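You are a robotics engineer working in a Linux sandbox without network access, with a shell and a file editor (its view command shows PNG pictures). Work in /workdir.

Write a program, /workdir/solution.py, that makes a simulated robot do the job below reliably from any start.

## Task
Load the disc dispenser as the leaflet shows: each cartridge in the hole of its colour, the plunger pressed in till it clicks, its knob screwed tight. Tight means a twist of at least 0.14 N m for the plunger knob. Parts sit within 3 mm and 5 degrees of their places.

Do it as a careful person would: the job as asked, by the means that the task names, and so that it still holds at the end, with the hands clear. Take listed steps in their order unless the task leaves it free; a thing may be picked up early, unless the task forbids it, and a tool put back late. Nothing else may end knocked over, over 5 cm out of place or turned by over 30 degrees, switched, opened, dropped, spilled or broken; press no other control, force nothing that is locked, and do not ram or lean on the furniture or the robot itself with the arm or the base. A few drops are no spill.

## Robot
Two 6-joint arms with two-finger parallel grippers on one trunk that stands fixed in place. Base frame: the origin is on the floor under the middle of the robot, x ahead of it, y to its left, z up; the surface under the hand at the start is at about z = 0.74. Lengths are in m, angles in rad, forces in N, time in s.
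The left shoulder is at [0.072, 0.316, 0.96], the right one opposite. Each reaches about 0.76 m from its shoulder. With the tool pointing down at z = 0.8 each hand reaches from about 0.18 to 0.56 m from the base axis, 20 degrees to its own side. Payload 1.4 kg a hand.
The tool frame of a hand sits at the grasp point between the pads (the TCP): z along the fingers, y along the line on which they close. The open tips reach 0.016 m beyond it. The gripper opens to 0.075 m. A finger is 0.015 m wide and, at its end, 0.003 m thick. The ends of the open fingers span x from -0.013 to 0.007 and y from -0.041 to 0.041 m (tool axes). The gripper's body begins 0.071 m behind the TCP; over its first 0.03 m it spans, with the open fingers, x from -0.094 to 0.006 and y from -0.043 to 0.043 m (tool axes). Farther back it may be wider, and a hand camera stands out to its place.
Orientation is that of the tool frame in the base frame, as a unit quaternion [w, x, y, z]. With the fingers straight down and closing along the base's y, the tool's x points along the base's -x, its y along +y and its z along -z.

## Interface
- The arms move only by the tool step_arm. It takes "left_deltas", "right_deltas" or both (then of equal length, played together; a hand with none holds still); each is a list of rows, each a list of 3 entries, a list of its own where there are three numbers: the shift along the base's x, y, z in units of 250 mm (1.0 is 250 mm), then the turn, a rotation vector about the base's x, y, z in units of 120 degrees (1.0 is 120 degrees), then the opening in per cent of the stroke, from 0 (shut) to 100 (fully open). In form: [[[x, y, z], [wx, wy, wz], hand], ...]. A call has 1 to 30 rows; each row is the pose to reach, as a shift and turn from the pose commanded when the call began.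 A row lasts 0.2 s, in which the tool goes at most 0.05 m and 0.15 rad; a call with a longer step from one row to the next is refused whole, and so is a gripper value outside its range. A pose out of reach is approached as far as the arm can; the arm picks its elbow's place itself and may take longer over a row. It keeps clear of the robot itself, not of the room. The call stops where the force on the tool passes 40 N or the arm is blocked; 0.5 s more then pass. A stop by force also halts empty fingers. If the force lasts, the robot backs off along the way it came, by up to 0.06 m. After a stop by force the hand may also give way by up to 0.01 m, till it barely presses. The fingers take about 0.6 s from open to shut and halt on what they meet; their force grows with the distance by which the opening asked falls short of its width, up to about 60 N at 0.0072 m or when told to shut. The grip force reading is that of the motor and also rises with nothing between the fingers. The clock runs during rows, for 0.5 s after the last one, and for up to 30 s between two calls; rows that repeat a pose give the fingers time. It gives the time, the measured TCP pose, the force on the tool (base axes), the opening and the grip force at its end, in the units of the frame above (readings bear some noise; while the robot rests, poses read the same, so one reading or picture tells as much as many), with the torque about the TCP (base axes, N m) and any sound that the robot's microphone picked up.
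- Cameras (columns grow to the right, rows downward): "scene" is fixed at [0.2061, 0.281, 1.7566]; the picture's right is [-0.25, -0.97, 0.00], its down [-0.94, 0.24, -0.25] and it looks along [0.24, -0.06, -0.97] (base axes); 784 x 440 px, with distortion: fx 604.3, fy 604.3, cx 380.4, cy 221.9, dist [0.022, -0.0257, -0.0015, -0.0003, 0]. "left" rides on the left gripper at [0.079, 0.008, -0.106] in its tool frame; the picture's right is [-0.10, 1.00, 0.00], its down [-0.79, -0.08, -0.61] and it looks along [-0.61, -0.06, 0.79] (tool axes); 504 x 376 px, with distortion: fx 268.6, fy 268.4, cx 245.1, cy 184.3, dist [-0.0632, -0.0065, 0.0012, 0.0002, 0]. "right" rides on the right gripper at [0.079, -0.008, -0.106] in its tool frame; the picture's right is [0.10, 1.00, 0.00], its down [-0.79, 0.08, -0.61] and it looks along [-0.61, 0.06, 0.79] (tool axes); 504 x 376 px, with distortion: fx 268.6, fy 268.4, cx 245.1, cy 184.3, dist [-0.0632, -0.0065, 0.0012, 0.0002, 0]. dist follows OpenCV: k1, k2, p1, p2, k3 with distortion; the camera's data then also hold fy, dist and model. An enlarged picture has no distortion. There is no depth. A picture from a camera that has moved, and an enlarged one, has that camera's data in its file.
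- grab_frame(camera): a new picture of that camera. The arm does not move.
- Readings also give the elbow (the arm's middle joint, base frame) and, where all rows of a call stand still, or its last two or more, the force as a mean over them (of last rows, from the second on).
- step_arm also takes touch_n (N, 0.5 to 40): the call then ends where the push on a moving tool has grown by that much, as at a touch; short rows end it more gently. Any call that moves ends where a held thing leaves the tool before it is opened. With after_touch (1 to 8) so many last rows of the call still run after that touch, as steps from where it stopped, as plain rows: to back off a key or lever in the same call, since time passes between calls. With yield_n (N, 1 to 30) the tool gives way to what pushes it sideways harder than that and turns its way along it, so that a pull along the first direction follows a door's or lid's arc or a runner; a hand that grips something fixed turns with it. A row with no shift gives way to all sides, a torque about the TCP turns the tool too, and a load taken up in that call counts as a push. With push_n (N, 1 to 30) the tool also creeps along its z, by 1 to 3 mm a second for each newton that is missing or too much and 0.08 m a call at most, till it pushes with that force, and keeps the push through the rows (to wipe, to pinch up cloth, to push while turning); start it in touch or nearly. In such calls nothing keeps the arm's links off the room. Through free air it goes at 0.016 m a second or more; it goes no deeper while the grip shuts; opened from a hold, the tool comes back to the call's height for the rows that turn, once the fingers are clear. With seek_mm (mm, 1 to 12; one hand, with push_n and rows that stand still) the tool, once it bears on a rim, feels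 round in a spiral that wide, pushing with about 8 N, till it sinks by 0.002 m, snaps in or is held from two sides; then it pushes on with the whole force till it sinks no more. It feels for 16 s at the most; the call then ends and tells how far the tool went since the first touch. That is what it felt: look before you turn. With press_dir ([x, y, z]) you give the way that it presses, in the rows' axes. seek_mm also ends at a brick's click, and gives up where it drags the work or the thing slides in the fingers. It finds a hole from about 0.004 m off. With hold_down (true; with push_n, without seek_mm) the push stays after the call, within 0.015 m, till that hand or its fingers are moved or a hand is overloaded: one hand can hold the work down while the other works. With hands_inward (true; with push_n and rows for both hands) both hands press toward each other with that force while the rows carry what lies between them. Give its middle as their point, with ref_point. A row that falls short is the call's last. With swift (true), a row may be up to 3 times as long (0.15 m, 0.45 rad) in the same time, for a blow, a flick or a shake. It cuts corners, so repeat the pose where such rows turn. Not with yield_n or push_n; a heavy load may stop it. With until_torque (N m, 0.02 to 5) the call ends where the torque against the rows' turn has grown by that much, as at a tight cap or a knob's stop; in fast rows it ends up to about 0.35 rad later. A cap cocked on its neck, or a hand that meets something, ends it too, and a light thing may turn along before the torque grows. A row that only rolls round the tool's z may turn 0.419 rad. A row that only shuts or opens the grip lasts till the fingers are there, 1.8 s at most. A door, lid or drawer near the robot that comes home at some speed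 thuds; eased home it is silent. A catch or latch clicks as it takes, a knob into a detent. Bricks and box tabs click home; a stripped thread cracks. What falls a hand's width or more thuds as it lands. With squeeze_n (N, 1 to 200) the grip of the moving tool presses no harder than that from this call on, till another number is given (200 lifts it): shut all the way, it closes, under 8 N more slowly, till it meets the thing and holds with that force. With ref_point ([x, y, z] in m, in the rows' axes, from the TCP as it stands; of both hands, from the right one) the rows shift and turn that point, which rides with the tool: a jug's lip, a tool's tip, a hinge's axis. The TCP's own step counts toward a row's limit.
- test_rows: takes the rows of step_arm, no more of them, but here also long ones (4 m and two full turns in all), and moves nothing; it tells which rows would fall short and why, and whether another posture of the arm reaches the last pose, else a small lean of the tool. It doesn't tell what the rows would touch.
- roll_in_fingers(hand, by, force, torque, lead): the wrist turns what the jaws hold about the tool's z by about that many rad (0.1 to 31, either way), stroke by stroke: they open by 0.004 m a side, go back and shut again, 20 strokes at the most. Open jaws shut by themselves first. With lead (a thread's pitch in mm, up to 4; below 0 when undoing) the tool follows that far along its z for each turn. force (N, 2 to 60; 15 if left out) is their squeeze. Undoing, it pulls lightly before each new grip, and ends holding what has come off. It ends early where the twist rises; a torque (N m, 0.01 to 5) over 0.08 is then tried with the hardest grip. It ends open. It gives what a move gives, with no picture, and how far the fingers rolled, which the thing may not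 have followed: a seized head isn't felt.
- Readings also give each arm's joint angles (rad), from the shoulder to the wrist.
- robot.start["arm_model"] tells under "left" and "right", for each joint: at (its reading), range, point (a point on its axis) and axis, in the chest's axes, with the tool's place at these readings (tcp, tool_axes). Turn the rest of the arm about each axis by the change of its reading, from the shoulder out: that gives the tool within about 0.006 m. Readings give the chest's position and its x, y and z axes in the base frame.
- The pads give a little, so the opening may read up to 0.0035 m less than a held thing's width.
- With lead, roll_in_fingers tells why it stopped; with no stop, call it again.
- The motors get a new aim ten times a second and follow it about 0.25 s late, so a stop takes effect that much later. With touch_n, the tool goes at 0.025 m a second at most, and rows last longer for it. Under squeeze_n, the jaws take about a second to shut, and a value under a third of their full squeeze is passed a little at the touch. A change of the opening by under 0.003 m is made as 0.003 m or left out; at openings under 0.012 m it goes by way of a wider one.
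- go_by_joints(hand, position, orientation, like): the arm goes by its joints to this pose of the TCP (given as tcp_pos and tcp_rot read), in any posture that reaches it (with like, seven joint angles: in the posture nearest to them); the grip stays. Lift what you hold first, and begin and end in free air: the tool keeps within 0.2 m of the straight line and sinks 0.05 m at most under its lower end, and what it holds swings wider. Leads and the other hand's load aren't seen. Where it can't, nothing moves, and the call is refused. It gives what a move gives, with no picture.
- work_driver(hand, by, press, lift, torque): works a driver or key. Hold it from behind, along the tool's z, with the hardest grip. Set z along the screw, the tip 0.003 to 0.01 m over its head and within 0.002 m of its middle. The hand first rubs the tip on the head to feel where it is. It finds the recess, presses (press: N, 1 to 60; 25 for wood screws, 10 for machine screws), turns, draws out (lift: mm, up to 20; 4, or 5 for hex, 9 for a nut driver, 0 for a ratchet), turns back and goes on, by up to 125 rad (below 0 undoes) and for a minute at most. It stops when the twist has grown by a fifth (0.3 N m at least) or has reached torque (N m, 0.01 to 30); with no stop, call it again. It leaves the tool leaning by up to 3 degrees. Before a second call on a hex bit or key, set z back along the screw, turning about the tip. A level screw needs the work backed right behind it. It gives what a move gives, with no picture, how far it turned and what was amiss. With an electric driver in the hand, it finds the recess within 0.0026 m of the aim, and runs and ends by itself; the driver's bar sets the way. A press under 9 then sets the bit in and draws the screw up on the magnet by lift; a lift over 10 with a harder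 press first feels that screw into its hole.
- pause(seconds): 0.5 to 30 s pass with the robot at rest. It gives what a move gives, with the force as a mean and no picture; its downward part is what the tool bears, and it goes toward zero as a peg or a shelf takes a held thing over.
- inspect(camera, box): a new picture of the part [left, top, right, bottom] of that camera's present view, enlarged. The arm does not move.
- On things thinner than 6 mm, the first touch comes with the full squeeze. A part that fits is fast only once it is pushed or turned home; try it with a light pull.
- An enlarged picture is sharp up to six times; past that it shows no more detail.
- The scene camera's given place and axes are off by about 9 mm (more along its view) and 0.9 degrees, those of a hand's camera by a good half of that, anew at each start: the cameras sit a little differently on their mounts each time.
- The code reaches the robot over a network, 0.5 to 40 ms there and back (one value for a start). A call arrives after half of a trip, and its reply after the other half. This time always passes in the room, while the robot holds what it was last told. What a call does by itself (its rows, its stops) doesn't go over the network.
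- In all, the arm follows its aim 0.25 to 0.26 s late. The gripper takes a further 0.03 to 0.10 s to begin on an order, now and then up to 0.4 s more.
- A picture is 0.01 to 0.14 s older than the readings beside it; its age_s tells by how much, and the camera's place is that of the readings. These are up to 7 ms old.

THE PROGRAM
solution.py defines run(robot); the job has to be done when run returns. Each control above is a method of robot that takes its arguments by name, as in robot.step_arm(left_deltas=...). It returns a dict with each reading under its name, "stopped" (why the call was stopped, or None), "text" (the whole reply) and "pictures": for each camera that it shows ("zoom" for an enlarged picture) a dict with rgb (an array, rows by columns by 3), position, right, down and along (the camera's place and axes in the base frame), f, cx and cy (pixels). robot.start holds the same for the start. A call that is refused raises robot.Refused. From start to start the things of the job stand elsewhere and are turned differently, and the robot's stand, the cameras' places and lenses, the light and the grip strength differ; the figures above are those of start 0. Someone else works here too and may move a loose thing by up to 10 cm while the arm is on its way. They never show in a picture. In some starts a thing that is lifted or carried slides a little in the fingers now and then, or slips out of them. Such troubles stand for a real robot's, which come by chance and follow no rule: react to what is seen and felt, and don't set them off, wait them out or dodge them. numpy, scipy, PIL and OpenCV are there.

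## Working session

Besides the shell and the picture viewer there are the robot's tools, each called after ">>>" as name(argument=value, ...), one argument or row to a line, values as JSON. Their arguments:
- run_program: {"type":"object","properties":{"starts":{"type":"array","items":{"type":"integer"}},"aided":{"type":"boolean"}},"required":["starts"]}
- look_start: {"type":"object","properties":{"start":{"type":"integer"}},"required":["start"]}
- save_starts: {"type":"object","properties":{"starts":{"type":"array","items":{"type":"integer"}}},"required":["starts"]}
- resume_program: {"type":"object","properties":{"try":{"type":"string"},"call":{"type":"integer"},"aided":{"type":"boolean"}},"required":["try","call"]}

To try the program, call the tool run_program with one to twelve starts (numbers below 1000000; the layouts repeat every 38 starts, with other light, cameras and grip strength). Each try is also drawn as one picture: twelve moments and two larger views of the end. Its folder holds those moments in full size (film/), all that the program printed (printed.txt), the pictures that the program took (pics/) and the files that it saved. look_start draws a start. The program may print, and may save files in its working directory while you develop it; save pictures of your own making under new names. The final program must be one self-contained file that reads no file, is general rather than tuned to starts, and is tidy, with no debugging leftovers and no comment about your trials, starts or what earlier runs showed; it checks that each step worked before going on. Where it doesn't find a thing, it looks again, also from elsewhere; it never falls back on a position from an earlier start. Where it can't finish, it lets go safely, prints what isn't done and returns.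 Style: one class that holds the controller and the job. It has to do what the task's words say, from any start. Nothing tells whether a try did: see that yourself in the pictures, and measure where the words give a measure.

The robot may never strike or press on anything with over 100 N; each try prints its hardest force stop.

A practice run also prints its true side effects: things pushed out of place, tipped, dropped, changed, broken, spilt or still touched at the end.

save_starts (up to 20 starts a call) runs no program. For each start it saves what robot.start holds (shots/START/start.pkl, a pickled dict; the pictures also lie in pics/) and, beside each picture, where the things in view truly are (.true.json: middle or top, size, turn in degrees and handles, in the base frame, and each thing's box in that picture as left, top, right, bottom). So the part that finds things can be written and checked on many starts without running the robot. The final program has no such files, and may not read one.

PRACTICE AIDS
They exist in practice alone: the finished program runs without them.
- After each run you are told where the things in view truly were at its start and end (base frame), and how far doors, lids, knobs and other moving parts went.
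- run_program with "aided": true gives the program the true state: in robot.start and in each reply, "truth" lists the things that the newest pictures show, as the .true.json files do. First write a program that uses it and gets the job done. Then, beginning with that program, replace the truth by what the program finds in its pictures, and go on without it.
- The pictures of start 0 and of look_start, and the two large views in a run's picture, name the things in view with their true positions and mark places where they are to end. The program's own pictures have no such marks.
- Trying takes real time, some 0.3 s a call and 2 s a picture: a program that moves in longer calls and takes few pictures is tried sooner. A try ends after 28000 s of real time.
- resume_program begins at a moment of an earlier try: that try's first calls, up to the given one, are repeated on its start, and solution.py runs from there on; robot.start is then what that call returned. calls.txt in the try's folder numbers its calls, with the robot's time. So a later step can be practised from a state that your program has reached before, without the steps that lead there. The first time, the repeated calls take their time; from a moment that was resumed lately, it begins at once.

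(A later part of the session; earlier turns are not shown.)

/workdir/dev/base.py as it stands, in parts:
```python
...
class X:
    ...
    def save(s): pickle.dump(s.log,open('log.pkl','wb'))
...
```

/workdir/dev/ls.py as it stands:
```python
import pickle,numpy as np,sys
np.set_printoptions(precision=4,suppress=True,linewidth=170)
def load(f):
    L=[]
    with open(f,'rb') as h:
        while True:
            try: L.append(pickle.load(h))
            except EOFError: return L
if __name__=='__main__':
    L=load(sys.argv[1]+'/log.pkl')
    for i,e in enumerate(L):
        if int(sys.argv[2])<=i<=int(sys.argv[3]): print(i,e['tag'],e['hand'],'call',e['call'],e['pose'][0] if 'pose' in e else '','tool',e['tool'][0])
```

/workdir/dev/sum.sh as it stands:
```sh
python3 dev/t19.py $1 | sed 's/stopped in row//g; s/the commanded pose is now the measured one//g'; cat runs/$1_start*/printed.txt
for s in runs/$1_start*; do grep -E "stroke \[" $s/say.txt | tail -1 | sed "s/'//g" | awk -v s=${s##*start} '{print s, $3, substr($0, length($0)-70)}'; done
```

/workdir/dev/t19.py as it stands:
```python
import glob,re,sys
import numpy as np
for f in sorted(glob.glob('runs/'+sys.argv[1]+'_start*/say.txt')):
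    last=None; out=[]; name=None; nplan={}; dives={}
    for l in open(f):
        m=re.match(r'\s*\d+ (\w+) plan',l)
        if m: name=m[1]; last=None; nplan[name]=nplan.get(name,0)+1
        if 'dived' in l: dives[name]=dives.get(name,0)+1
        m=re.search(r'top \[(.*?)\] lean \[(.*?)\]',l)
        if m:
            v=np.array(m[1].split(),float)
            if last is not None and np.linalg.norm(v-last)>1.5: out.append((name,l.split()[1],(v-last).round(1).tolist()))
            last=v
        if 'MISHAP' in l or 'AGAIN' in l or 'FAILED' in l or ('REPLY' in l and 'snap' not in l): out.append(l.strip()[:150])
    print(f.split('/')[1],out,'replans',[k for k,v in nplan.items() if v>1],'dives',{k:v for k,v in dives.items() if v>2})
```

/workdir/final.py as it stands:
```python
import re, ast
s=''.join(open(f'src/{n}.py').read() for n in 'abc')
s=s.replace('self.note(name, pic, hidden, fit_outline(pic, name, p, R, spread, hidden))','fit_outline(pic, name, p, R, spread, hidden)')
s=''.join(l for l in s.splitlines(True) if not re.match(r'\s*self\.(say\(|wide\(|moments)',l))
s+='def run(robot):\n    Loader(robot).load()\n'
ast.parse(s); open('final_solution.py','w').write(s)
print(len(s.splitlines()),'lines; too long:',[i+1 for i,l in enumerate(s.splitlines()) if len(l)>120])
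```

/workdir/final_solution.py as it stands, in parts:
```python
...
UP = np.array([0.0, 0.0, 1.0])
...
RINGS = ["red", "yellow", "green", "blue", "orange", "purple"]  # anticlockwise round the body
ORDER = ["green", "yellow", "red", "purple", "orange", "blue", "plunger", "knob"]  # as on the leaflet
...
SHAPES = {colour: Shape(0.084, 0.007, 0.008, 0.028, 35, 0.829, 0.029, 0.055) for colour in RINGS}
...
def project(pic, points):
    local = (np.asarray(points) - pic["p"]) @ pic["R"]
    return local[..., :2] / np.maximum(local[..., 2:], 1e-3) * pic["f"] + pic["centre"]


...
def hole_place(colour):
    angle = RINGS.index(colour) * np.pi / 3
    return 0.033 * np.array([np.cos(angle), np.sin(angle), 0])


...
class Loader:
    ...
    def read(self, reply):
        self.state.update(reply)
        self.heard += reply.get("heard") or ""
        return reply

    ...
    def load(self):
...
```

>>> run_program(
  starts=[136,137,138,139,140,141,142,143,144,145,146,147],
)

```text
start 136: the program ran to its end; ended at 885 s after 813 calls; force stops 0; side effects: none; picture: runs/032_start136/film.png
truly, at the start (base frame, m): dispenser body middle [0.422, -0.075, 0.782], turned -45.0 degrees; disc cartridge middle [0.551, 0.143, 0.787], turned -57.0 degrees; disc cartridge middle [0.489, 0.157, 0.787], turned -57.0 degrees; disc cartridge middle [0.576, 0.105, 0.787], turned -57.0 degrees; disc cartridge middle [0.538, 0.081, 0.787], turned -57.0 degrees; disc cartridge middle [0.527, 0.181, 0.787], turned -57.0 degrees; disc cartridge middle [0.513, 0.119, 0.787], turned -57.0 degrees; dispenser plunger middle [0.555, -0.263, 0.803], turned -109.0 degrees; plunger knob middle [0.588, -0.137, 0.755], turned -102.0 degrees; plunger block middle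 [0.555, -0.263, 0.76], turned -109.0 degrees; cartridge block middle [0.532, 0.131, 0.757], turned -57.0 degrees
truly, at the end (base frame, m): dispenser body middle [0.421, -0.075, 0.782], turned -46.0 degrees; disc cartridge middle [0.453, -0.083, 0.812], turned -84.0 degrees; disc cartridge middle [0.445, -0.052, 0.812], turned -82.0 degrees; disc cartridge middle [0.413, -0.043, 0.812], turned -81.0 degrees; disc cartridge middle [0.39, -0.066, 0.812], turned -82.0 degrees; disc cartridge middle [0.398, -0.098, 0.812], turned -95.0 degrees; disc cartridge middle [0.429, -0.106, 0.812], turned -85.0 degrees; dispenser plunger middle [0.421, -0.075, 0.833], turned -84.0 degrees; plunger knob middle [0.421, -0.075, 0.895], turned -87.0 degrees; cartridge block middle [0.532, 0.131, 0.757], turned -57.0 degrees; plunger block middle [0.555, -0.263, 0.76], turned -109.0 degrees

start 137: the program ran to its end; ended at 931 s after 820 calls; force stops 0; side effects: none; picture: runs/032_start137/film.png
truly, at the start (base frame, m): dispenser body middle [0.427, -0.118, 0.782], turned 23.0 degrees; disc cartridge middle [0.489, 0.082, 0.787], turned -103.0 degrees; disc cartridge middle [0.455, 0.136, 0.787], turned -103.0 degrees; disc cartridge middle [0.478, 0.039, 0.787], turned -103.0 degrees; disc cartridge middle [0.434, 0.049, 0.787], turned -103.0 degrees; disc cartridge middle [0.499, 0.126, 0.787], turned -103.0 degrees; disc cartridge middle [0.445, 0.093, 0.787], turned -103.0 degrees; dispenser plunger middle [0.438, -0.27, 0.803], turned -61.0 degrees; plunger knob middle [0.547, -0.059, 0.755], turned -97.0 degrees; cartridge block middle [0.467, 0.088, 0.757], turned -103.0 degrees; plunger block middle [0.438, -0.27, 0.76], turned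 -61.0 degrees
truly, at the end (base frame, m): dispenser body middle [0.425, -0.116, 0.782], turned 20.0 degrees; disc cartridge middle [0.446, -0.091, 0.812], turned -116.0 degrees; disc cartridge middle [0.414, -0.085, 0.812], turned -132.0 degrees; disc cartridge middle [0.393, -0.111, 0.812], turned -117.0 degrees; disc cartridge middle [0.404, -0.142, 0.812], turned -126.0 degrees; disc cartridge middle [0.437, -0.148, 0.812], turned -135.0 degrees; disc cartridge middle [0.458, -0.122, 0.812], turned -128.0 degrees; dispenser plunger middle [0.425, -0.116, 0.833], turned -42.0 degrees; plunger knob middle [0.425, -0.116, 0.895], turned -149.0 degrees; plunger block middle [0.438, -0.27, 0.76], turned -61.0 degrees; cartridge block middle [0.467, 0.088, 0.757], turned -103.0 degrees

start 138: the program ran to its end; ended at 932 s after 803 calls; force stops 0; side effects: none; picture: runs/032_start138/film.png
truly, at the start (base frame, m): dispenser body middle [0.505, 0.041, 0.782], turned 98.0 degrees; disc cartridge middle [0.475, 0.227, 0.787], turned -79.0 degrees; disc cartridge middle [0.422, 0.263, 0.787], turned -79.0 degrees; disc cartridge middle [0.483, 0.183, 0.787], turned -79.0 degrees; disc cartridge middle [0.439, 0.175, 0.787], turned -79.0 degrees; disc cartridge middle [0.467, 0.271, 0.787], turned -79.0 degrees; disc cartridge middle [0.431, 0.219, 0.787], turned -79.0 degrees; dispenser plunger middle [0.587, -0.118, 0.803], turned -117.0 degrees; plunger knob middle [0.608, -0.263, 0.755], turned -19.0 degrees; plunger block middle [0.587, -0.118, 0.76], turned -117.0 degrees; cartridge block middle [0.453, 0.223, 0.757], turned -79.0 degrees
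truly, at the end (base frame, m): dispenser body middle [0.505, 0.04, 0.782], turned 97.0 degrees; disc cartridge middle [0.485, 0.067, 0.812], turned -100.0 degrees; disc cartridge middle [0.472, 0.037, 0.812], turned -108.0 degrees; disc cartridge middle [0.491, 0.011, 0.812], turned -99.0 degrees; disc cartridge middle [0.525, 0.014, 0.812], turned -84.0 degrees; disc cartridge middle [0.537, 0.045, 0.812], turned -105.0 degrees; disc cartridge middle [0.518, 0.071, 0.812], turned -96.0 degrees; dispenser plunger middle [0.505, 0.04, 0.833], turned -100.0 degrees; plunger knob middle [0.505, 0.04, 0.895], turned 13.0 degrees; cartridge block middle [0.453, 0.223, 0.757], turned -79.0 degrees

start 139: the program ran to its end; ended at 953 s after 862 calls; force stops 0; side effects: none; picture: runs/032_start139/film.png
truly, at the start (base frame, m): dispenser body middle [0.533, 0.098, 0.782], turned -101.0 degrees; disc cartridge middle [0.394, 0.128, 0.787], turned -76.0 degrees; disc cartridge middle [0.34, 0.16, 0.787], turned -76.0 degrees; disc cartridge middle [0.405, 0.084, 0.787], turned -76.0 degrees; disc cartridge middle [0.362, 0.073, 0.787], turned -76.0 degrees; disc cartridge middle [0.384, 0.171, 0.787], turned -76.0 degrees; disc cartridge middle [0.351, 0.117, 0.787], turned -76.0 degrees; dispenser plunger middle [0.573, -0.114, 0.803], turned -85.0 degrees; plunger knob middle [0.492, -0.055, 0.755], turned -125.0 degrees; cartridge block middle [0.373, 0.122, 0.757], turned -76.0 degrees; plunger block middle [0.573, -0.114, 0.76], turned -85.0 degrees
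truly, at the end (base frame, m): dispenser body middle [0.533, 0.098, 0.782], turned -102.0 degrees; disc cartridge middle [0.544, 0.067, 0.812], turned -76.0 degrees; disc cartridge middle [0.566, 0.092, 0.812], turned -92.0 degrees; disc cartridge middle [0.556, 0.123, 0.812], turned -65.0 degrees; disc cartridge middle [0.523, 0.13, 0.812], turned -69.0 degrees; disc cartridge middle [0.501, 0.105, 0.812], turned -90.0 degrees; disc cartridge middle [0.511, 0.074, 0.812], turned -72.0 degrees; dispenser plunger middle [0.533, 0.098, 0.833], turned -64.0 degrees; plunger knob middle [0.533, 0.098, 0.895], turned -120.0 degrees; cartridge block middle [0.373, 0.122, 0.757], turned -76.0 degrees; rotor bucket middle [0.315, -0.84, 0.773], turned -90.0 degrees

start 140: the program ran to its end; ended at 956 s after 833 calls; force stops 0; side effects: none; picture: runs/032_start140/film.png
truly, at the start (base frame, m): dispenser body middle [0.537, -0.065, 0.782], turned -61.0 degrees; disc cartridge middle [0.535, 0.133, 0.787], turned -82.0 degrees; disc cartridge middle [0.484, 0.172, 0.787], turned -82.0 degrees; disc cartridge middle [0.541, 0.089, 0.787], turned -82.0 degrees; disc cartridge middle [0.496, 0.083, 0.787], turned -82.0 degrees; disc cartridge middle [0.528, 0.178, 0.787], turned -82.0 degrees; disc cartridge middle [0.49, 0.127, 0.787], turned -82.0 degrees; dispenser plunger middle [0.583, -0.229, 0.803], turned -77.0 degrees; plunger knob middle [0.358, -0.127, 0.755], turned 157.0 degrees; cartridge block middle [0.512, 0.13, 0.757], turned -82.0 degrees; plunger block middle [0.583, -0.229, 0.76], turned -77.0 degrees
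truly, at the end (base frame, m): dispenser body middle [0.537, -0.065, 0.782], turned -61.0 degrees; disc cartridge middle [0.566, -0.082, 0.812], turned -92.0 degrees; disc cartridge middle [0.566, -0.049, 0.812], turned -66.0 degrees; disc cartridge middle [0.538, -0.032, 0.812], turned -94.0 degrees; disc cartridge middle [0.509, -0.048, 0.812], turned -104.0 degrees; disc cartridge middle [0.508, -0.081, 0.812], turned -108.0 degrees; disc cartridge middle [0.536, -0.098, 0.812], turned -103.0 degrees; dispenser plunger middle [0.537, -0.065, 0.833], turned -59.0 degrees; plunger knob middle [0.537, -0.065, 0.895], turned 152.0 degrees; cartridge block middle [0.512, 0.13, 0.757], turned -82.0 degrees

start 141: the program ran to its end; ended at 942 s after 802 calls; force stops 0; side effects: none; picture: runs/032_start141/film.png
truly, at the start (base frame, m): dispenser body middle [0.523, -0.02, 0.782], turned -169.0 degrees; disc cartridge middle [0.401, 0.133, 0.787], turned -79.0 degrees; disc cartridge middle [0.348, 0.168, 0.787], turned -79.0 degrees; disc cartridge middle [0.41, 0.089, 0.787], turned -79.0 degrees; disc cartridge middle [0.365, 0.08, 0.787], turned -79.0 degrees; disc cartridge middle [0.393, 0.177, 0.787], turned -79.0 degrees; disc cartridge middle [0.357, 0.124, 0.787], turned -79.0 degrees; dispenser plunger middle [0.502, -0.205, 0.803], turned -124.0 degrees; plunger knob middle [0.595, -0.314, 0.755], turned 129.0 degrees; cartridge block middle [0.379, 0.129, 0.757], turned -79.0 degrees; plunger block middle [0.502, -0.205, 0.76], turned -124.0 degrees
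truly, at the end (base frame, m): dispenser body middle [0.523, -0.02, 0.782], turned -169.0 degrees; disc cartridge middle [0.498, -0.041, 0.812], turned -102.0 degrees; disc cartridge middle [0.529, -0.052, 0.812], turned -111.0 degrees; disc cartridge middle [0.555, -0.031, 0.812], turned -100.0 degrees; disc cartridge middle [0.548, 0.002, 0.812], turned -85.0 degrees; disc cartridge middle [0.517, 0.013, 0.812], turned -102.0 degrees; disc cartridge middle [0.492, -0.009, 0.812], turned -110.0 degrees; dispenser plunger middle [0.523, -0.02, 0.833], turned -106.0 degrees; plunger knob middle [0.523, -0.02, 0.895], turned 161.0 degrees; cartridge block middle [0.379, 0.129, 0.757], turned -79.0 degrees; plunger block middle [0.502, -0.205, 0.76], turned -124.0 degrees

start 142: the program ran to its end; ended at 881 s after 783 calls; force stops 0; side effects: none; picture: runs/032_start142/film.png
truly, at the start (base frame, m): dispenser body middle [0.408, -0.127, 0.782], turned 25.0 degrees; disc cartridge middle [0.57, 0.105, 0.787], turned -77.0 degrees; disc cartridge middle [0.516, 0.138, 0.787], turned -77.0 degrees; disc cartridge middle [0.581, 0.061, 0.787], turned -77.0 degrees; disc cartridge middle [0.537, 0.051, 0.787], turned -77.0 degrees; disc cartridge middle [0.56, 0.149, 0.787], turned -77.0 degrees; disc cartridge middle [0.526, 0.094, 0.787], turned -77.0 degrees; dispenser plunger middle [0.564, -0.314, 0.803], turned -125.0 degrees; plunger knob middle [0.598, -0.149, 0.755], turned 27.0 degrees; cartridge block middle [0.548, 0.1, 0.757], turned -77.0 degrees; plunger block middle [0.564, -0.314, 0.76], turned -125.0 degrees
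truly, at the end (base frame, m): dispenser body middle [0.405, -0.126, 0.782], turned 21.0 degrees; disc cartridge middle [0.426, -0.1, 0.812], turned -99.0 degrees; disc cartridge middle [0.394, -0.095, 0.812], turned -112.0 degrees; disc cartridge middle [0.373, -0.121, 0.812], turned -119.0 degrees; disc cartridge middle [0.385, -0.152, 0.812], turned -101.0 degrees; disc cartridge middle [0.417, -0.157, 0.812], turned -104.0 degrees; disc cartridge middle [0.438, -0.131, 0.812], turned -97.0 degrees; dispenser plunger middle [0.405, -0.126, 0.833], turned -102.0 degrees; plunger knob middle [0.405, -0.126, 0.895], turned 24.0 degrees; plunger block middle [0.564, -0.314, 0.76], turned -125.0 degrees; cartridge block middle [0.548, 0.1, 0.757], turned -77.0 degrees

start 143: the program ran to its end; ended at 378 s after 321 calls; force stops 0; side effects: none; picture: runs/032_start143/film.png
truly, at the start (base frame, m): dispenser body middle [0.577, -0.018, 0.782], turned 16.0 degrees; disc cartridge middle [0.586, 0.24, 0.787], turned -105.0 degrees; disc cartridge middle [0.554, 0.295, 0.787], turned -105.0 degrees; disc cartridge middle [0.574, 0.197, 0.787], turned -105.0 degrees; disc cartridge middle [0.53, 0.208, 0.787], turned -105.0 degrees; disc cartridge middle [0.597, 0.284, 0.787], turned -105.0 degrees; disc cartridge middle [0.542, 0.252, 0.787], turned -105.0 degrees; dispenser plunger middle [0.456, -0.128, 0.803], turned -86.0 degrees; plunger knob middle [0.45, -0.281, 0.755], turned -56.0 degrees; plunger block middle [0.456, -0.128, 0.76], turned -86.0 degrees; cartridge block middle [0.564, 0.246, 0.757], turned -105.0 degrees
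truly, at the end (base frame, m): dispenser body middle [0.577, -0.018, 0.782], turned 16.0 degrees; disc cartridge middle [0.6, 0.006, 0.812], turned -138.0 degrees; disc cartridge middle [0.568, 0.013, 0.812], turned -135.0 degrees; disc cartridge middle [0.545, -0.011, 0.812], turned -136.0 degrees; disc cartridge middle [0.53, 0.208, 0.787], turned -105.0 degrees; disc cartridge middle [0.597, 0.284, 0.787], turned -105.0 degrees; disc cartridge middle [0.354, -0.001, 0.782], turned -167.0 degrees; dispenser plunger middle [0.456, -0.128, 0.803], turned -86.0 degrees; plunger knob middle [0.45, -0.281, 0.755], turned -56.0 degrees; cartridge block middle [0.564, 0.246, 0.757], turned -105.0 degrees
Not done: purple, orange, blue, plunger, knob - the purple part could not be put in place: the purple part and its place are not both in sight

start 144: the program ran to its end; ended at 1039 s after 902 calls; force stops 0; side effects: none; picture: runs/032_start144/film.png
truly, at the start (base frame, m): dispenser body middle [0.574, 0.092, 0.782], turned -96.0 degrees; disc cartridge middle [0.487, 0.272, 0.787], turned -63.0 degrees; disc cartridge middle [0.427, 0.292, 0.787], turned -63.0 degrees; disc cartridge middle [0.507, 0.232, 0.787], turned -63.0 degrees; disc cartridge middle [0.467, 0.212, 0.787], turned -63.0 degrees; disc cartridge middle [0.467, 0.312, 0.787], turned -63.0 degrees; disc cartridge middle [0.447, 0.252, 0.787], turned -63.0 degrees; dispenser plunger middle [0.434, 0.017, 0.803], turned -111.0 degrees; plunger knob middle [0.605, -0.277, 0.755], turned -75.0 degrees; plunger block middle [0.434, 0.017, 0.76], turned -111.0 degrees; cartridge block middle [0.467, 0.262, 0.757], turned -63.0 degrees
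truly, at the end (base frame, m): dispenser body middle [0.574, 0.092, 0.782], turned -97.0 degrees; disc cartridge middle [0.587, 0.061, 0.812], turned -85.0 degrees; disc cartridge middle [0.607, 0.088, 0.812], turned -55.0 degrees; disc cartridge middle [0.594, 0.118, 0.812], turned -84.0 degrees; disc cartridge middle [0.561, 0.122, 0.812], turned -82.0 degrees; disc cartridge middle [0.541, 0.096, 0.812], turned -99.0 degrees; disc cartridge middle [0.554, 0.066, 0.812], turned -83.0 degrees; dispenser plunger middle [0.574, 0.092, 0.833], turned -96.0 degrees; plunger knob middle [0.574, 0.092, 0.895], turned -9.0 degrees; cartridge block middle [0.467, 0.262, 0.757], turned -63.0 degrees

start 145: the program ran to its end; ended at 929 s after 828 calls; force stops 0; side effects: none; picture: runs/032_start145/film.png
truly, at the start (base frame, m): dispenser body middle [0.423, -0.019, 0.782], turned -66.0 degrees; disc cartridge middle [0.566, 0.233, 0.787], turned -127.0 degrees; disc cartridge middle [0.557, 0.296, 0.787], turned -127.0 degrees; disc cartridge middle [0.539, 0.197, 0.787], turned -127.0 degrees; disc cartridge middle [0.503, 0.224, 0.787], turned -127.0 degrees; disc cartridge middle [0.593, 0.269, 0.787], turned -127.0 degrees; disc cartridge middle [0.53, 0.26, 0.787], turned -127.0 degrees; dispenser plunger middle [0.641, -0.121, 0.803], turned -73.0 degrees; plunger knob middle [0.627, 0.101, 0.755], turned -116.0 degrees
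truly, at the end (base frame, m): dispenser body middle [0.422, -0.023, 0.782], turned -72.0 degrees; disc cartridge middle [0.447, -0.044, 0.812], turned 174.0 degrees; disc cartridge middle [0.454, -0.012, 0.812], turned 171.0 degrees; disc cartridge middle [0.429, 0.009, 0.812], turned -159.0 degrees; disc cartridge middle [0.398, -0.001, 0.812], turned 175.0 degrees; disc cartridge middle [0.391, -0.033, 0.812], turned -175.0 degrees; disc cartridge middle [0.415, -0.055, 0.812], turned -173.0 degrees; dispenser plunger middle [0.422, -0.023, 0.833], turned -59.0 degrees; plunger knob middle [0.422, -0.023, 0.895], turned -145.0 degrees; cartridge block middle [0.548, 0.247, 0.757], turned -127.0 degrees

start 146: the program ran to its end; ended at 897 s after 817 calls; force stops 0; side effects: none; picture: runs/032_start146/film.png
truly, at the start (base frame, m): dispenser body middle [0.388, 0.045, 0.782], turned -167.0 degrees; disc cartridge middle [0.588, 0.127, 0.787], turned -95.0 degrees; disc cartridge middle [0.548, 0.176, 0.787], turned -95.0 degrees; disc cartridge middle [0.584, 0.082, 0.787], turned -95.0 degrees; disc cartridge middle [0.539, 0.086, 0.787], turned -95.0 degrees; disc cartridge middle [0.593, 0.172, 0.787], turned -95.0 degrees; disc cartridge middle [0.544, 0.131, 0.787], turned -95.0 degrees; dispenser plunger middle [0.445, -0.191, 0.803], turned -125.0 degrees; plunger knob middle [0.447, -0.334, 0.755], turned 176.0 degrees; plunger block middle [0.445, -0.191, 0.76], turned -125.0 degrees; cartridge block middle [0.566, 0.129, 0.757], turned -95.0 degrees
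truly, at the end (base frame, m): dispenser body middle [0.387, 0.045, 0.782], turned -168.0 degrees; disc cartridge middle [0.363, 0.023, 0.812], turned -123.0 degrees; disc cartridge middle [0.394, 0.013, 0.812], turned -121.0 degrees; disc cartridge middle [0.419, 0.035, 0.812], turned -112.0 degrees; disc cartridge middle [0.412, 0.067, 0.812], turned -107.0 degrees; disc cartridge middle [0.38, 0.077, 0.812], turned -118.0 degrees; disc cartridge middle [0.356, 0.056, 0.812], turned -121.0 degrees; dispenser plunger middle [0.387, 0.045, 0.833], turned -96.0 degrees; plunger knob middle [0.387, 0.045, 0.895], turned -132.0 degrees; plunger block middle [0.445, -0.191, 0.76], turned -125.0 degrees; cartridge block middle [0.566, 0.129, 0.757], turned -95.0 degrees

start 147: the program ran to its end; ended at 883 s after 797 calls; force stops 0; side effects: none; picture: runs/032_start147/film.png
truly, at the start (base frame, m): dispenser body middle [0.431, 0.005, 0.782], turned -162.0 degrees; disc cartridge middle [0.482, 0.187, 0.787], turned -97.0 degrees; disc cartridge middle [0.443, 0.237, 0.787], turned -97.0 degrees; disc cartridge middle [0.476, 0.142, 0.787], turned -97.0 degrees; disc cartridge middle [0.431, 0.148, 0.787], turned -97.0 degrees; disc cartridge middle [0.488, 0.231, 0.787], turned -97.0 degrees; disc cartridge middle [0.437, 0.193, 0.787], turned -97.0 degrees; dispenser plunger middle [0.432, -0.171, 0.803], turned -70.0 degrees; plunger knob middle [0.612, -0.254, 0.755], turned -44.0 degrees; plunger block middle [0.432, -0.171, 0.76], turned -70.0 degrees; cartridge block middle [0.459, 0.19, 0.757], turned -97.0 degrees
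truly, at the end (base frame, m): dispenser body middle [0.43, 0.006, 0.782], turned -165.0 degrees; disc cartridge middle [0.406, -0.017, 0.812], turned -128.0 degrees; disc cartridge middle [0.438, -0.025, 0.812], turned -131.0 degrees; disc cartridge middle [0.461, -0.002, 0.812], turned -118.0 degrees; disc cartridge middle [0.452, 0.03, 0.812], turned -124.0 degrees; disc cartridge middle [0.421, 0.039, 0.812], turned -127.0 degrees; disc cartridge middle [0.397, 0.015, 0.812], turned -125.0 degrees; dispenser plunger middle [0.43, 0.006, 0.833], turned -52.0 degrees; plunger knob middle [0.43, 0.006, 0.895], turned -11.0 degrees; cartridge block middle [0.46, 0.19, 0.757], turned -97.0 degrees; plunger block middle [0.432, -0.171, 0.76], turned -70.0 degrees
```

```bash
cd /workdir && sh dev/sum.sh 032; awk '$1>=170' runs/032_start143/say.txt | cut -c1-200 | head -90
```

```text
032_start136 [('green', 'over', [1.0, 0.1, 1.4])] replans [] dives {}
032_start137 [] replans [] dives {}
032_start138 ["383     REPLY 348 {'stopped': ' 5 (right hand): the arm was blocked; '}"] replans [] dives {}
032_start139 [('orange', 'trim', [0.8, -0.2, 1.5]), "400     REPLY 405 {'stopped': ' 5 (right hand): the arm was blocked; '}", "404     REPLY 407 {'stopped': ' 8 (right hand): the arm was blocked; '}"] replans [] dives {'plunger': 4}
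032_start140 [] replans ['green', 'yellow'] dives {}
032_start141 [] replans [] dives {}
032_start142 [('red', 'trim', [1.2, -0.0, 1.7])] replans [] dives {}
032_start143 ['272   MISHAP the purple part and its place are not both in sight call 246', '283   MISHAP the purple part and its place are not both in sight call 255', '295   MISHAP the purple part and its place are not both in sight call 264', '306   MISHAP the purple part and its place are not both in sight call 273', '318   MISHAP the purple part and its place are not both in sight call 282', '329   MISHAP the purple part and its place are not both in sight call 291', '341   MISHAP the purple part and its place are not both in sight call 300', '353   MISHAP the purple part and its place are not both in sight call 309', "353 FAILED RuntimeError('the purple part could not be put in place: the purple part and its place are not both in sight') Traceback (most recent call "] replans [] dives {}
032_start144 ['434   AGAIN knob'] replans ['knob'] dives {}
032_start145 ["374     REPLY 346 {'stopped': ' 5 (right hand): the arm was blocked; '}"] replans [] dives {}
032_start146 [] replans [] dives {}
032_start147 [] replans [] dives {}
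Not done: purple, orange, blue, plunger, knob - the purple part could not be put in place: the purple part and its place are not both in sight
136 [9, .3, 0.33, (0.34,), 0.4, 0.34, (0.31,), 0.4, 0.54, (0.5,), 0.6] call 807
137 [15,  920   stroke [15, 0.43, (0.45,), 0.2] call 814
138 [9, 2, 0.24, (0.13,), 0.2, 0.43, (0.37,), 0.4, 0.58, (0.52,), 0.5] call 796
139 [9, 5, 0.29, (0.28,), 0.4, 0.33, (0.28,), 0.4, 0.41, (0.42,), 0.7] call 856
140 [9, .2, 0.25, (0.26,), 0.0, 0.3, (0.32,), 0.1, 0.54, (0.54,), 0.1] call 827
141 [9, 1, 0.29, (0.27,), 0.0, 0.25, (0.27,), -0.0, 0.59, (0.6,), 0.2] call 796
142 [15,  870   stroke [15, 0.32, (0.3,), 0.3, 0.43, (0.42,), 0.5] call 777
144 [9, 2, 0.32, (0.28,), 0.1, 0.32, (0.25,), 0.2, 0.57, (0.55,), 0.7] call 896
145 [15,  916   stroke [15, 0.56, (0.56,), 0.2] call 822
146 [9, .0, 0.3, (0.29,), -0.0, 0.3, (0.3,), -0.0, 0.56, (0.54,), 0.2] call 811
147 [13,  870   stroke [13, 0.41, (0.43,), 0.3] call 791
 170   lifted top [-8.6 -0.3 -1.5] lean [-0.9 -0.3] #267
 175   over top [-8.7 -0.2 -1.3] lean [ 0.1 -0.1] #269
 180     trim 0 [-0.   0.6 -8.6] [ 1.8 -0.5  0.8] top [-8.7 -0.2 -1.3] lean [-0.1  0. ] #273
 182     trim 1 [-1.5  1.3 -8.8] [0.3 0.3 0. ] top [-8.7 -0.2 -1.3] lean [-0.7  0.1] #275
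 183   dived 0.3 8.0 [0.3 0.2 4.8] top [-8.7 -0.2 -1.3] lean [ 0.5 -0.5] #277
 186   sunk 25.7 top [-8.7 -0.2 -1.3] lean [-0.  -0.1] #278
 188   sunk -0.1 top [-8.7 -0.2 -1.3] lean [-0.2  0.1] #279
 192   placed -0.0
 192 red plan (2.1, 'left', 45)
 206   gripped 0 [ 1.3 -2.1  0.2] 0.0128
 211   lifted top [-8.6 -0.2 -1.4] lean [-0.6  0.3] #287
 217   over top [-8.7 -0.2 -1.2] lean [-0.4  0. ] #289
 222     trim 0 [-0.1 -1.9 -6.2] [ 1.4 -2.6  1.2] top [-8.7 -0.2 -1.2] lean [-0.  -0.2] #293
 223     trim 1 [-2.8  1.4 -8.3] [-1.4  0.6 -0.8] top [-8.7 -0.2 -1.2] lean [-0.6  0.5] #295
 225     trim 2 [-0.2 -0.1 -6.6] [ 1.2 -0.9  0.8] top [-8.7 -0.2 -1.2] lean [-0.   0.1] #297
 227     trim 3 [-0.2 -0.1 -6.7] [ 1.2 -0.9  0.8] top [-8.7 -0.3 -1.2] lean [-0.2  0.2] #299
 229     trim 4 [-1.3  0.4 -7.5] [ 0.1 -0.4  0.2] top [-8.7 -0.3 -1.2] lean [-0.4  0.3] #301
 230   dived 0.3 8.0 [ 0.2 -0.2  3.4] top [-8.7 -0.3 -1.2] lean [ 0.5 -0.2] #303
 232   dived 0.3 12.0 [ 0.2 -0.2  4.8] top [-8.7 -0.2 -1.2] lean [ 0.6 -0.2] #305
 235   sunk 28.4 top [-8.7 -0.2 -1.2] lean [-0.1  0. ] #306
 237   sunk -0.0 top [-8.7 -0.2 -1.2] lean [-0.4  0.2] #307
 241   placed -0.1
 241 purple plan (4.3, 'left', 65)
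 257   gripped 0 [-0.3 -0.9 -0.3] 0.0128
 262   lifted top [-9.  -0.3  0.8] lean [-0.5 -0.2] #315
 270   over top [-9.  -0.3  0.9] lean [0.1 0. ] #318
 272   MISHAP the purple part and its place are not both in sight call 246
 281   over top [-9.  -0.3  1. ] lean [0.4 0.2] #327
 283   MISHAP the purple part and its place are not both in sight call 255
 292   over top [-9.2 -0.3  1.3] lean [0.1 0.3] #338
 295   MISHAP the purple part and its place are not both in sight call 264
 304   over top [-9.2 -0.3  1.4] lean [0.5 0.2] #349
 306   MISHAP the purple part and its place are not both in sight call 273
 316   over top [-9.2 -0.3  1.4] lean [0.5 0. ] #360
 318   MISHAP the purple part and its place are not both in sight call 282
 327   over top [-9.1 -0.3  1.4] lean [0.2 0.1] #371
 329   MISHAP the purple part and its place are not both in sight call 291
 339   over top [-9.1 -0.3  1.4] lean [0.3 0.2] #382
 341   MISHAP the purple part and its place are not both in sight call 300
 350   over top [-9.1 -0.3  1.4] lean [-0.1  0.5] #391
 353   MISHAP the purple part and its place are not both in sight call 309
 353 FAILED RuntimeError('the purple part could not be put in place: the purple part and its place are not both in sight') Traceback (most recent call last):
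  File "solution.py", line 1335, in load
    self.persist(name)
    ~~~~~~~~~~~~^^^^^^
  File "solution.py", line 1321, in persist
    raise RuntimeError(f"the {name} part could not be put in place: {reason}")
RuntimeError: the purple part could not be put in place: the purple part and its place are not both in sight
 355   set down at [ 0.35  -0.     0.824]
 362     down [0.348  0.0018 0.8489] top [-9.  -0.3  1.3] lean [ 0.7 -0.5] #397
 364     down [0.3492 0.0006 0.8328] top [-9.  -0.3  1.3] lean [ 0.3 -0.2] #398
 367     down [ 0.3542 -0.0025  0.8241] top [-8.9 -0.3  1.2] lean [-0.8  0.7] #399
 378 end real 538 cpu 32 {'left': (array([-0., -1., -3., -3., -2., -2.]), array([ 3., 20., 14., 21., 15., 12.])), 'right': (array([ 3., -1.,  3., -2.,  1., -2.]), array([ 7., 16., 12., 13., 11., 12.])
```

```bash
cd /workdir && python3 dev/ls.py runs/032_start143 312 340; cat dev/show.py; python3 dev/show.py runs/032_start143 "[316,317,318,319,320,321,322,323]" 0.6
```

```text
312 purple 0.60 t256 left call 233 [0.5441 0.251  0.8284] tool [0.5401 0.2523 0.8206]
313 purple 0.72 t257 left call 235 [0.5442 0.2516 0.8285] tool [0.5401 0.2523 0.8206]
314 purple 0.77 t260 left call 237 [0.545  0.2512 0.874 ] tool [0.5409 0.2519 0.8661]
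315 purple 0.78 t262 left call 239 [0.5456 0.252  0.9649] tool [0.5412 0.2527 0.957 ]
316 purple 0.75 t266 left call 241 [ 0.3821 -0.0647  0.9613] tool [ 0.3775 -0.0651  0.9535]
317 body 0.67 t266 left call 242 [ 0.58   -0.0186  0.8255] tool [ 0.3775 -0.0651  0.9535]
318 body 0.67 t266 left call 242 [ 0.5799 -0.0186  0.8255] tool [ 0.3775 -0.0651  0.9535]
319 purple 0.77 t272 left call 245 [ 0.6136 -0.0264  0.9293] tool [ 0.6091 -0.0269  0.9215]
320 body 0.00 t272 left call 246 [ 0.5799 -0.0186  0.8255] tool [ 0.6091 -0.0269  0.9215]
321 body 0.00 t272 left call 246 [ 0.5799 -0.0186  0.8255] tool [ 0.6091 -0.0269  0.9215]
322 body 0.18 t272 left call 246 [ 0.6255 -0.0142  0.8258] tool [ 0.6091 -0.0269  0.9215]
323 body 0.18 t272 left call 246 [ 0.6239 -0.0139  0.8269] tool [ 0.6091 -0.0269  0.9215]
324 purple 0.80 t274 left call 248 [ 0.6144 -0.0254  0.9516] tool [ 0.6097 -0.0258  0.9439]
325 purple 0.71 t277 left call 250 [ 0.3809 -0.0631  0.9604] tool [ 0.3762 -0.0634  0.9527]
326 body 0.69 t277 left call 251 [ 0.5798 -0.0186  0.8261] tool [ 0.3762 -0.0634  0.9527]
327 body 0.69 t277 left call 251 [ 0.5797 -0.0186  0.8261] tool [ 0.3762 -0.0634  0.9527]
328 purple 0.78 t283 left call 254 [ 0.6121 -0.0258  0.9278] tool [ 0.6074 -0.0263  0.92  ]
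329 body 0.00 t283 left call 255 [ 0.5797 -0.0186  0.8261] tool [ 0.6074 -0.0263  0.92  ]
330 body 0.00 t283 left call 255 [ 0.5797 -0.0186  0.8261] tool [ 0.6074 -0.0263  0.92  ]
331 body 0.20 t283 left call 255 [ 0.6253 -0.0158  0.8241] tool [ 0.6074 -0.0263  0.92  ]
332 body 0.20 t283 left call 255 [ 0.6254 -0.0157  0.8241] tool [ 0.6074 -0.0263  0.92  ]
333 body 0.11 t283 left call 255 [ 0.638  -0.051   0.8253] tool [ 0.6074 -0.0263  0.92  ]
334 body 0.10 t283 left call 255 [ 0.6371 -0.0508  0.8259] tool [ 0.6074 -0.0263  0.92  ]
335 purple 0.77 t286 left call 257 [ 0.6129 -0.0247  0.9554] tool [ 0.608  -0.0251  0.9476]
336 purple 0.76 t289 left call 259 [ 0.3707 -0.0648  0.9613] tool [ 0.3658 -0.0652  0.9534]
337 body 0.66 t289 left call 260 [ 0.5787 -0.02    0.8267] tool [ 0.3658 -0.0652  0.9534]
338 body 0.66 t289 left call 260 [ 0.5786 -0.02    0.8267] tool [ 0.3658 -0.0652  0.9534]
339 purple 0.75 t295 left call 263 [ 0.6105 -0.026   0.9253] tool [ 0.6057 -0.0265  0.9174]
340 body 0.30 t295 left call 264 [ 0.578  -0.0198  0.8259] tool [ 0.6057 -0.0265  0.9174]
import pickle,numpy as np,cv2,sys
def load(run):
    L=[]
    with open(run+'/log.pkl','rb') as f:
        while True:
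            try: L.append(pickle.load(f))
            except EOFError: return L
if __name__=='__main__':
    L=load(sys.argv[1])
    idx=eval(sys.argv[2]) if len(sys.argv)>2 else range(len(L));sc=float(sys.argv[3]) if len(sys.argv)>3 else 1
    ims=[]
    for i in idx:
        im=(255*(cv2.imdecode(L[i]['jpg'],1)[...,::-1]/255.)**.75).astype(np.uint8);H,W=im.shape[:2]
        im=cv2.resize(im,(int(504*sc),int(376*sc)),interpolation=cv2.INTER_AREA)
        for u,v in (L[i]['uv']+.5)*[504*sc/W,376*sc/H]:
            if 0<=u<im.shape[1] and 0<=v<im.shape[0]: im[int(v),int(u)]=(255,0,255)
        if W==504: im=im[::-1,::-1]
        im=im.copy();cv2.putText(im,f"{i} {L[i]['tag']}",(5,15),0,.5,(0,0,255),1);ims.append(im)
    n=int(3/sc)
    while len(ims)%n and len(ims)>n: ims.append(ims[0]*0)
    cv2.imwrite('v/a.png',np.vstack([np.hstack(ims[i:i+n]) for i in range(0,len(ims),n)]))
```

View /workdir/v/a.png

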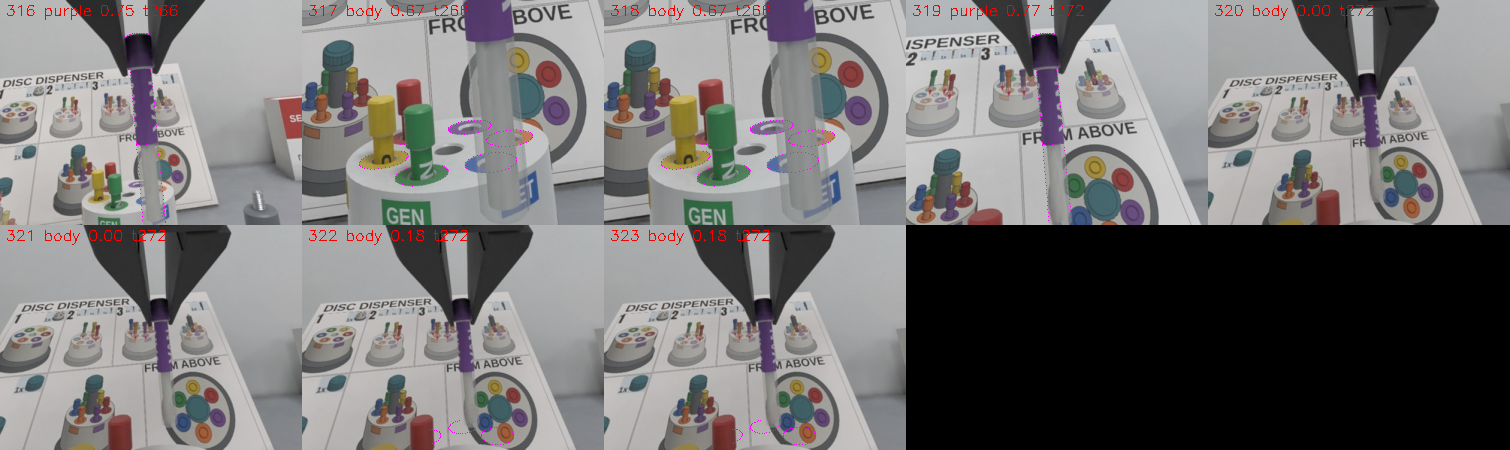

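```bash
cd /workdir && cat dev/t22.py; cat dev/ls.py; grep -h "plan" runs/0{28,29,30,32}_start*/say.txt | awk '{print $2, $NF}' | tr -d ')' | awk '{k=($1=="plunger"||$1=="knob")?$1:"cart"; c[k" "$2]++} END{for(i in c) print i, c[i]}' | sort -k1,1 -k2,2n
```

```text
import glob,json,pickle,sys,time
exec(open('final_solution.py').read())
class Fake:
    def __init__(s,start): s.start=start
real=crowding
def mk(s):
    x=Loader(Fake(pickle.load(open(f'shots/{s}/start.pkl','rb')))); x.calibrated=list(SIDE)
    T={}
    for f in sorted(glob.glob(f'shots/{s}/pics/*.true.json')):
        for t in json.load(open(f))['things']: T[(t['name'],tuple(t['centre']))]=t
    i=0
    for t in T.values():
        p=np.r_[t['centre'][:2],t['foot_top_z'][1]]; R=about(2,np.radians(t['yaw']))
        n={'dispenser body':'body','dispenser plunger':'plunger','plunger knob':'knob'}.get(t['name'])
        if t['name']=='disc cartridge': n=RINGS[i]; i+=1
        if n: x.poses[n]=p,R
        if n in RINGS+['plunger']: x.stands[n]=[*p[:2],0.028,TABLE,0.777]
    return x
if __name__=='__main__':
  for s in map(int,sys.argv[1:]):
    out=[]
    for mode in (0,1):
        crowding=real if mode else (lambda *a:0)
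        x=mk(s); row=[]
        for n in ORDER:
            try:
                h,R=x.plan(n); x.hand=h; pitch=np.arccos(-R[2,2])
                row.append('%s%2d %4.1f/%4.1f'%(h[0],round(np.degrees(pitch)),x.best_grasp(h,n,*x.poses[n],pitch)[0],min(99,x.best_grasp(h,n,*x.target(n),pitch)[0])))
            except RuntimeError as e: row.append(str(e))
            x.placed.append(n)
        h,R,a=x.stroke_plan(); row.append('%s %.2f %d'%(h[0],a,np.degrees(np.arccos(-R[2,2]))))
        out.append(' | '.join(row))
    print('%2d'%s,out[0]); 
    if out[1]!=out[0]: print(' *',out[1])
import pickle,numpy as np,sys
np.set_printoptions(precision=4,suppress=True,linewidth=170)
def load(f):
    L=[]
    with open(f,'rb') as h:
        while True:
            try: L.append(pickle.load(h))
            except EOFError: return L
if __name__=='__main__':
    L=load(sys.argv[1]+'/log.pkl')
    for i,e in enumerate(L):
        if int(sys.argv[2])<=i<=int(sys.argv[3]): print(i,e['tag'],e['hand'],'call',e['call'],e['pose'][0] if 'pose' in e else '','tool',e['tool'][0])
cart 20 3
cart 25 72
cart 30 72
cart 35 64
cart 40 39
cart 45 20
cart 50 13
cart 55 10
cart 60 1
cart 65 2
knob 20 1
knob 25 21
knob 30 6
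knob 35 9
knob 40 5
knob 45 5
knob 50 3
plunger 25 9
plunger 30 9
plunger 35 11
plunger 40 8
plunger 45 6
plunger 50 5
plunger 55 2
```

```bash
cd /workdir && python3 final.py && cat > dev/t25.py <<'E'
import sys,glob; sys.path.insert(0,'dev')
from ls import load
exec(open('final_solution.py').read())
rows=[]
for run in sorted(glob.glob('runs/0[23][8902]_start*'))[-48:]:
    L=load(run+'/log.pkl'); last={}
    for e in L:
        if e['name']=='body' and e['held'] is not None: last[e['call']]=max(last.get(e['call'],e),e,key=lambda e:e['q'])
    body=None
    for c,e in last.items():
        if e['q']>0.4: body=e['pose']
        if body is None: continue
        name,hp,hR=e['held']; tp,tR=e['tool']; top=tp+tR@hp
        goal=body[0]+body[1]@(UP*SHAPES[name].seat+(hole_place(name) if name in RINGS else 0))
        if np.linalg.norm((top-goal)[:2])>0.012: continue
        h=top[2]-goal[2]-SHAPES[name].mouth
        if h<0.003: continue
        cam=dict(p=e['p'],R=e['R'],f=268.5,centre=np.array([245.,184.]))
        uv=project(cam,[body[0]+body[1]@hole_place(c) for c in RINGS])
        rows.append((int(run.split('start')[1]),ORDER.index(name),np.degrees(np.arccos(-tR[2,2])),h*1000,e['q'],len(e['uv']),(uv[:,1]>5).sum(),np.sort(uv[:,1])[3]))
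A=np.array(rows); np.save('dev/t25.npy',A)
for k in range(7):
    m=A[:,6]==k
    if m.any(): print(k,m.sum(),np.percentile(A[m,4],[0,5,50]).round(2),np.percentile(A[m,5],[0,5,50]), np.percentile(A[m,2],[0,50,100]).round())
print(A[A[:,6]<=2].round(1))
E
python3 dev/t25.py
```

```text
1323 lines; too long: []
0 33 [0.16 0.16 0.95] [12. 32. 84.] [46. 56. 67.]
1 35 [0.84 0.86 0.98] [48.  54.1 94. ] [39. 49. 65.]
2 140 [0.82 0.94 0.99] [ 60.   71.9 123.5] [25. 37. 55.]
3 222 [0.88 0.93 0.98] [ 68.  90. 131.] [24. 39. 56.]
4 336 [0.8  0.92 0.98] [ 87.    97.75 142.  ] [23. 34. 55.]
5 157 [0.84 0.92 0.97] [107.  116.4 137. ] [19. 29. 51.]
6 592 [0.89 0.95 0.99] [122.   142.55 177.  ] [19. 29. 47.]
[[100.    4.   34.6 ... 120.    2.    2.6]
 [100.    5.   35.9 ... 103.    2.  -17.4]
 [100.    5.   35.7 ... 110.    2.    0.7]
 ...
 [146.    0.   35.2 ... 151.    2.   -9.6]
 [146.    0.   35.2 ... 152.    2.   -9.1]
 [146.    1.   24.8 ... 158.    2.    3.4]]
```

```bash
cd /workdir && python3 -c "
import numpy as np,sys
np.set_printoptions(threshold=10000,suppress=True,linewidth=150)
A=np.load('dev/t25.npy'); print(A[A[:,6]<=0].round(1))"; python3 - <<'E'
import pickle
for s in (0,1,2,29):
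    d=pickle.load(open(f'/workdir/shots/{s}/start.pkl','rb'))['pictures']
    print([(h,round(d[h]['f'],1),d[h]['cx'],d[h]['cy']) for h in ('left','right')])
E
```

```text
[[ 101.     6.    54.9   14.2    1.    44.     0.   -17.5]
 [ 101.     6.    56.1    9.1    0.9   45.     0.   -14.8]
 [ 101.     6.    56.4   10.     1.    44.     0.   -18.6]
 [ 102.     0.    49.8   15.2    1.   104.     0.   -36. ]
 [ 102.     0.    51.6   12.2    1.    93.     0.   -42.3]
 [ 102.     0.    50.9   10.2    1.   107.     0.   -31.9]
 [ 102.     0.    50.9   10.3    1.   106.     0.   -32.6]
 [ 102.     1.    53.7   14.8    1.    84.     0.   -60.5]
 [ 102.     1.    54.7    7.4    1.    95.     0.   -45.5]
 [ 102.     1.    54.9    8.2    1.    90.     0.   -49.3]
 [ 105.     3.    60.8   20.5    0.5   55.     0.   -55.1]
 [ 105.     3.    61.    10.3    0.5   87.     0.   -28.5]
 [ 105.     3.    60.3   15.6    0.9   67.     0.   -75.5]
 [ 105.     3.    60.7    7.5    0.9   57.     0.   -49.6]
 [ 105.     3.    61.8   11.5    0.9   58.     0.   -70.9]
 [ 105.     4.    50.    20.9    1.    90.     0.   -38.7]
 [ 105.     6.    49.7   15.6    1.    57.     0.   -31.9]
 [ 106.     1.    52.6   14.4    1.    84.     0.   -37.3]
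 [ 106.     1.    53.9    7.5    1.    95.     0.   -27.8]
 [ 115.     4.    64.    13.1    0.9   81.     0.   -24.2]
 [ 115.     4.    65.3   10.8    1.    70.     0.   -19.9]
 [ 137.     4.    46.3   19.9    1.    95.     0.   -32.3]
 [ 143.     3.    65.3   19.9    0.2   82.     0.  -113.3]
 [ 143.     3.    65.2   17.8    0.2   82.     0.  -101.8]
 [ 143.     3.    66.2   14.7    0.3   12.     0.   -90.1]
 [ 143.     3.    66.6   16.4    0.2   87.     0.   -98. ]
 [ 143.     3.    66.7   16.7    0.2   87.     0.  -101.4]
 [ 143.     3.    67.    15.4    0.3   14.     0.   -94.7]
 [ 143.     3.    66.8   16.8    0.2   83.     0.  -102.6]
 [ 143.     3.    66.7   15.8    0.2   88.     0.   -98.2]
 [ 144.     1.    50.7   20.7    1.    64.     0.   -57.6]
 [ 144.     1.    50.7    8.1    1.    95.     0.   -26.6]
 [ 144.     1.    51.1    9.3    1.    90.     0.   -33.2]]
[('left', 268.6, 245.1, 184.3), ('right', 268.6, 245.1, 184.3)]
[('left', 268.6, 245.1, 184.3), ('right', 268.6, 245.1, 184.3)]
[('left', 268.6, 245.1, 184.3), ('right', 268.6, 245.1, 184.3)]
[('left', 268.6, 245.1, 184.3), ('right', 268.6, 245.1, 184.3)]
```

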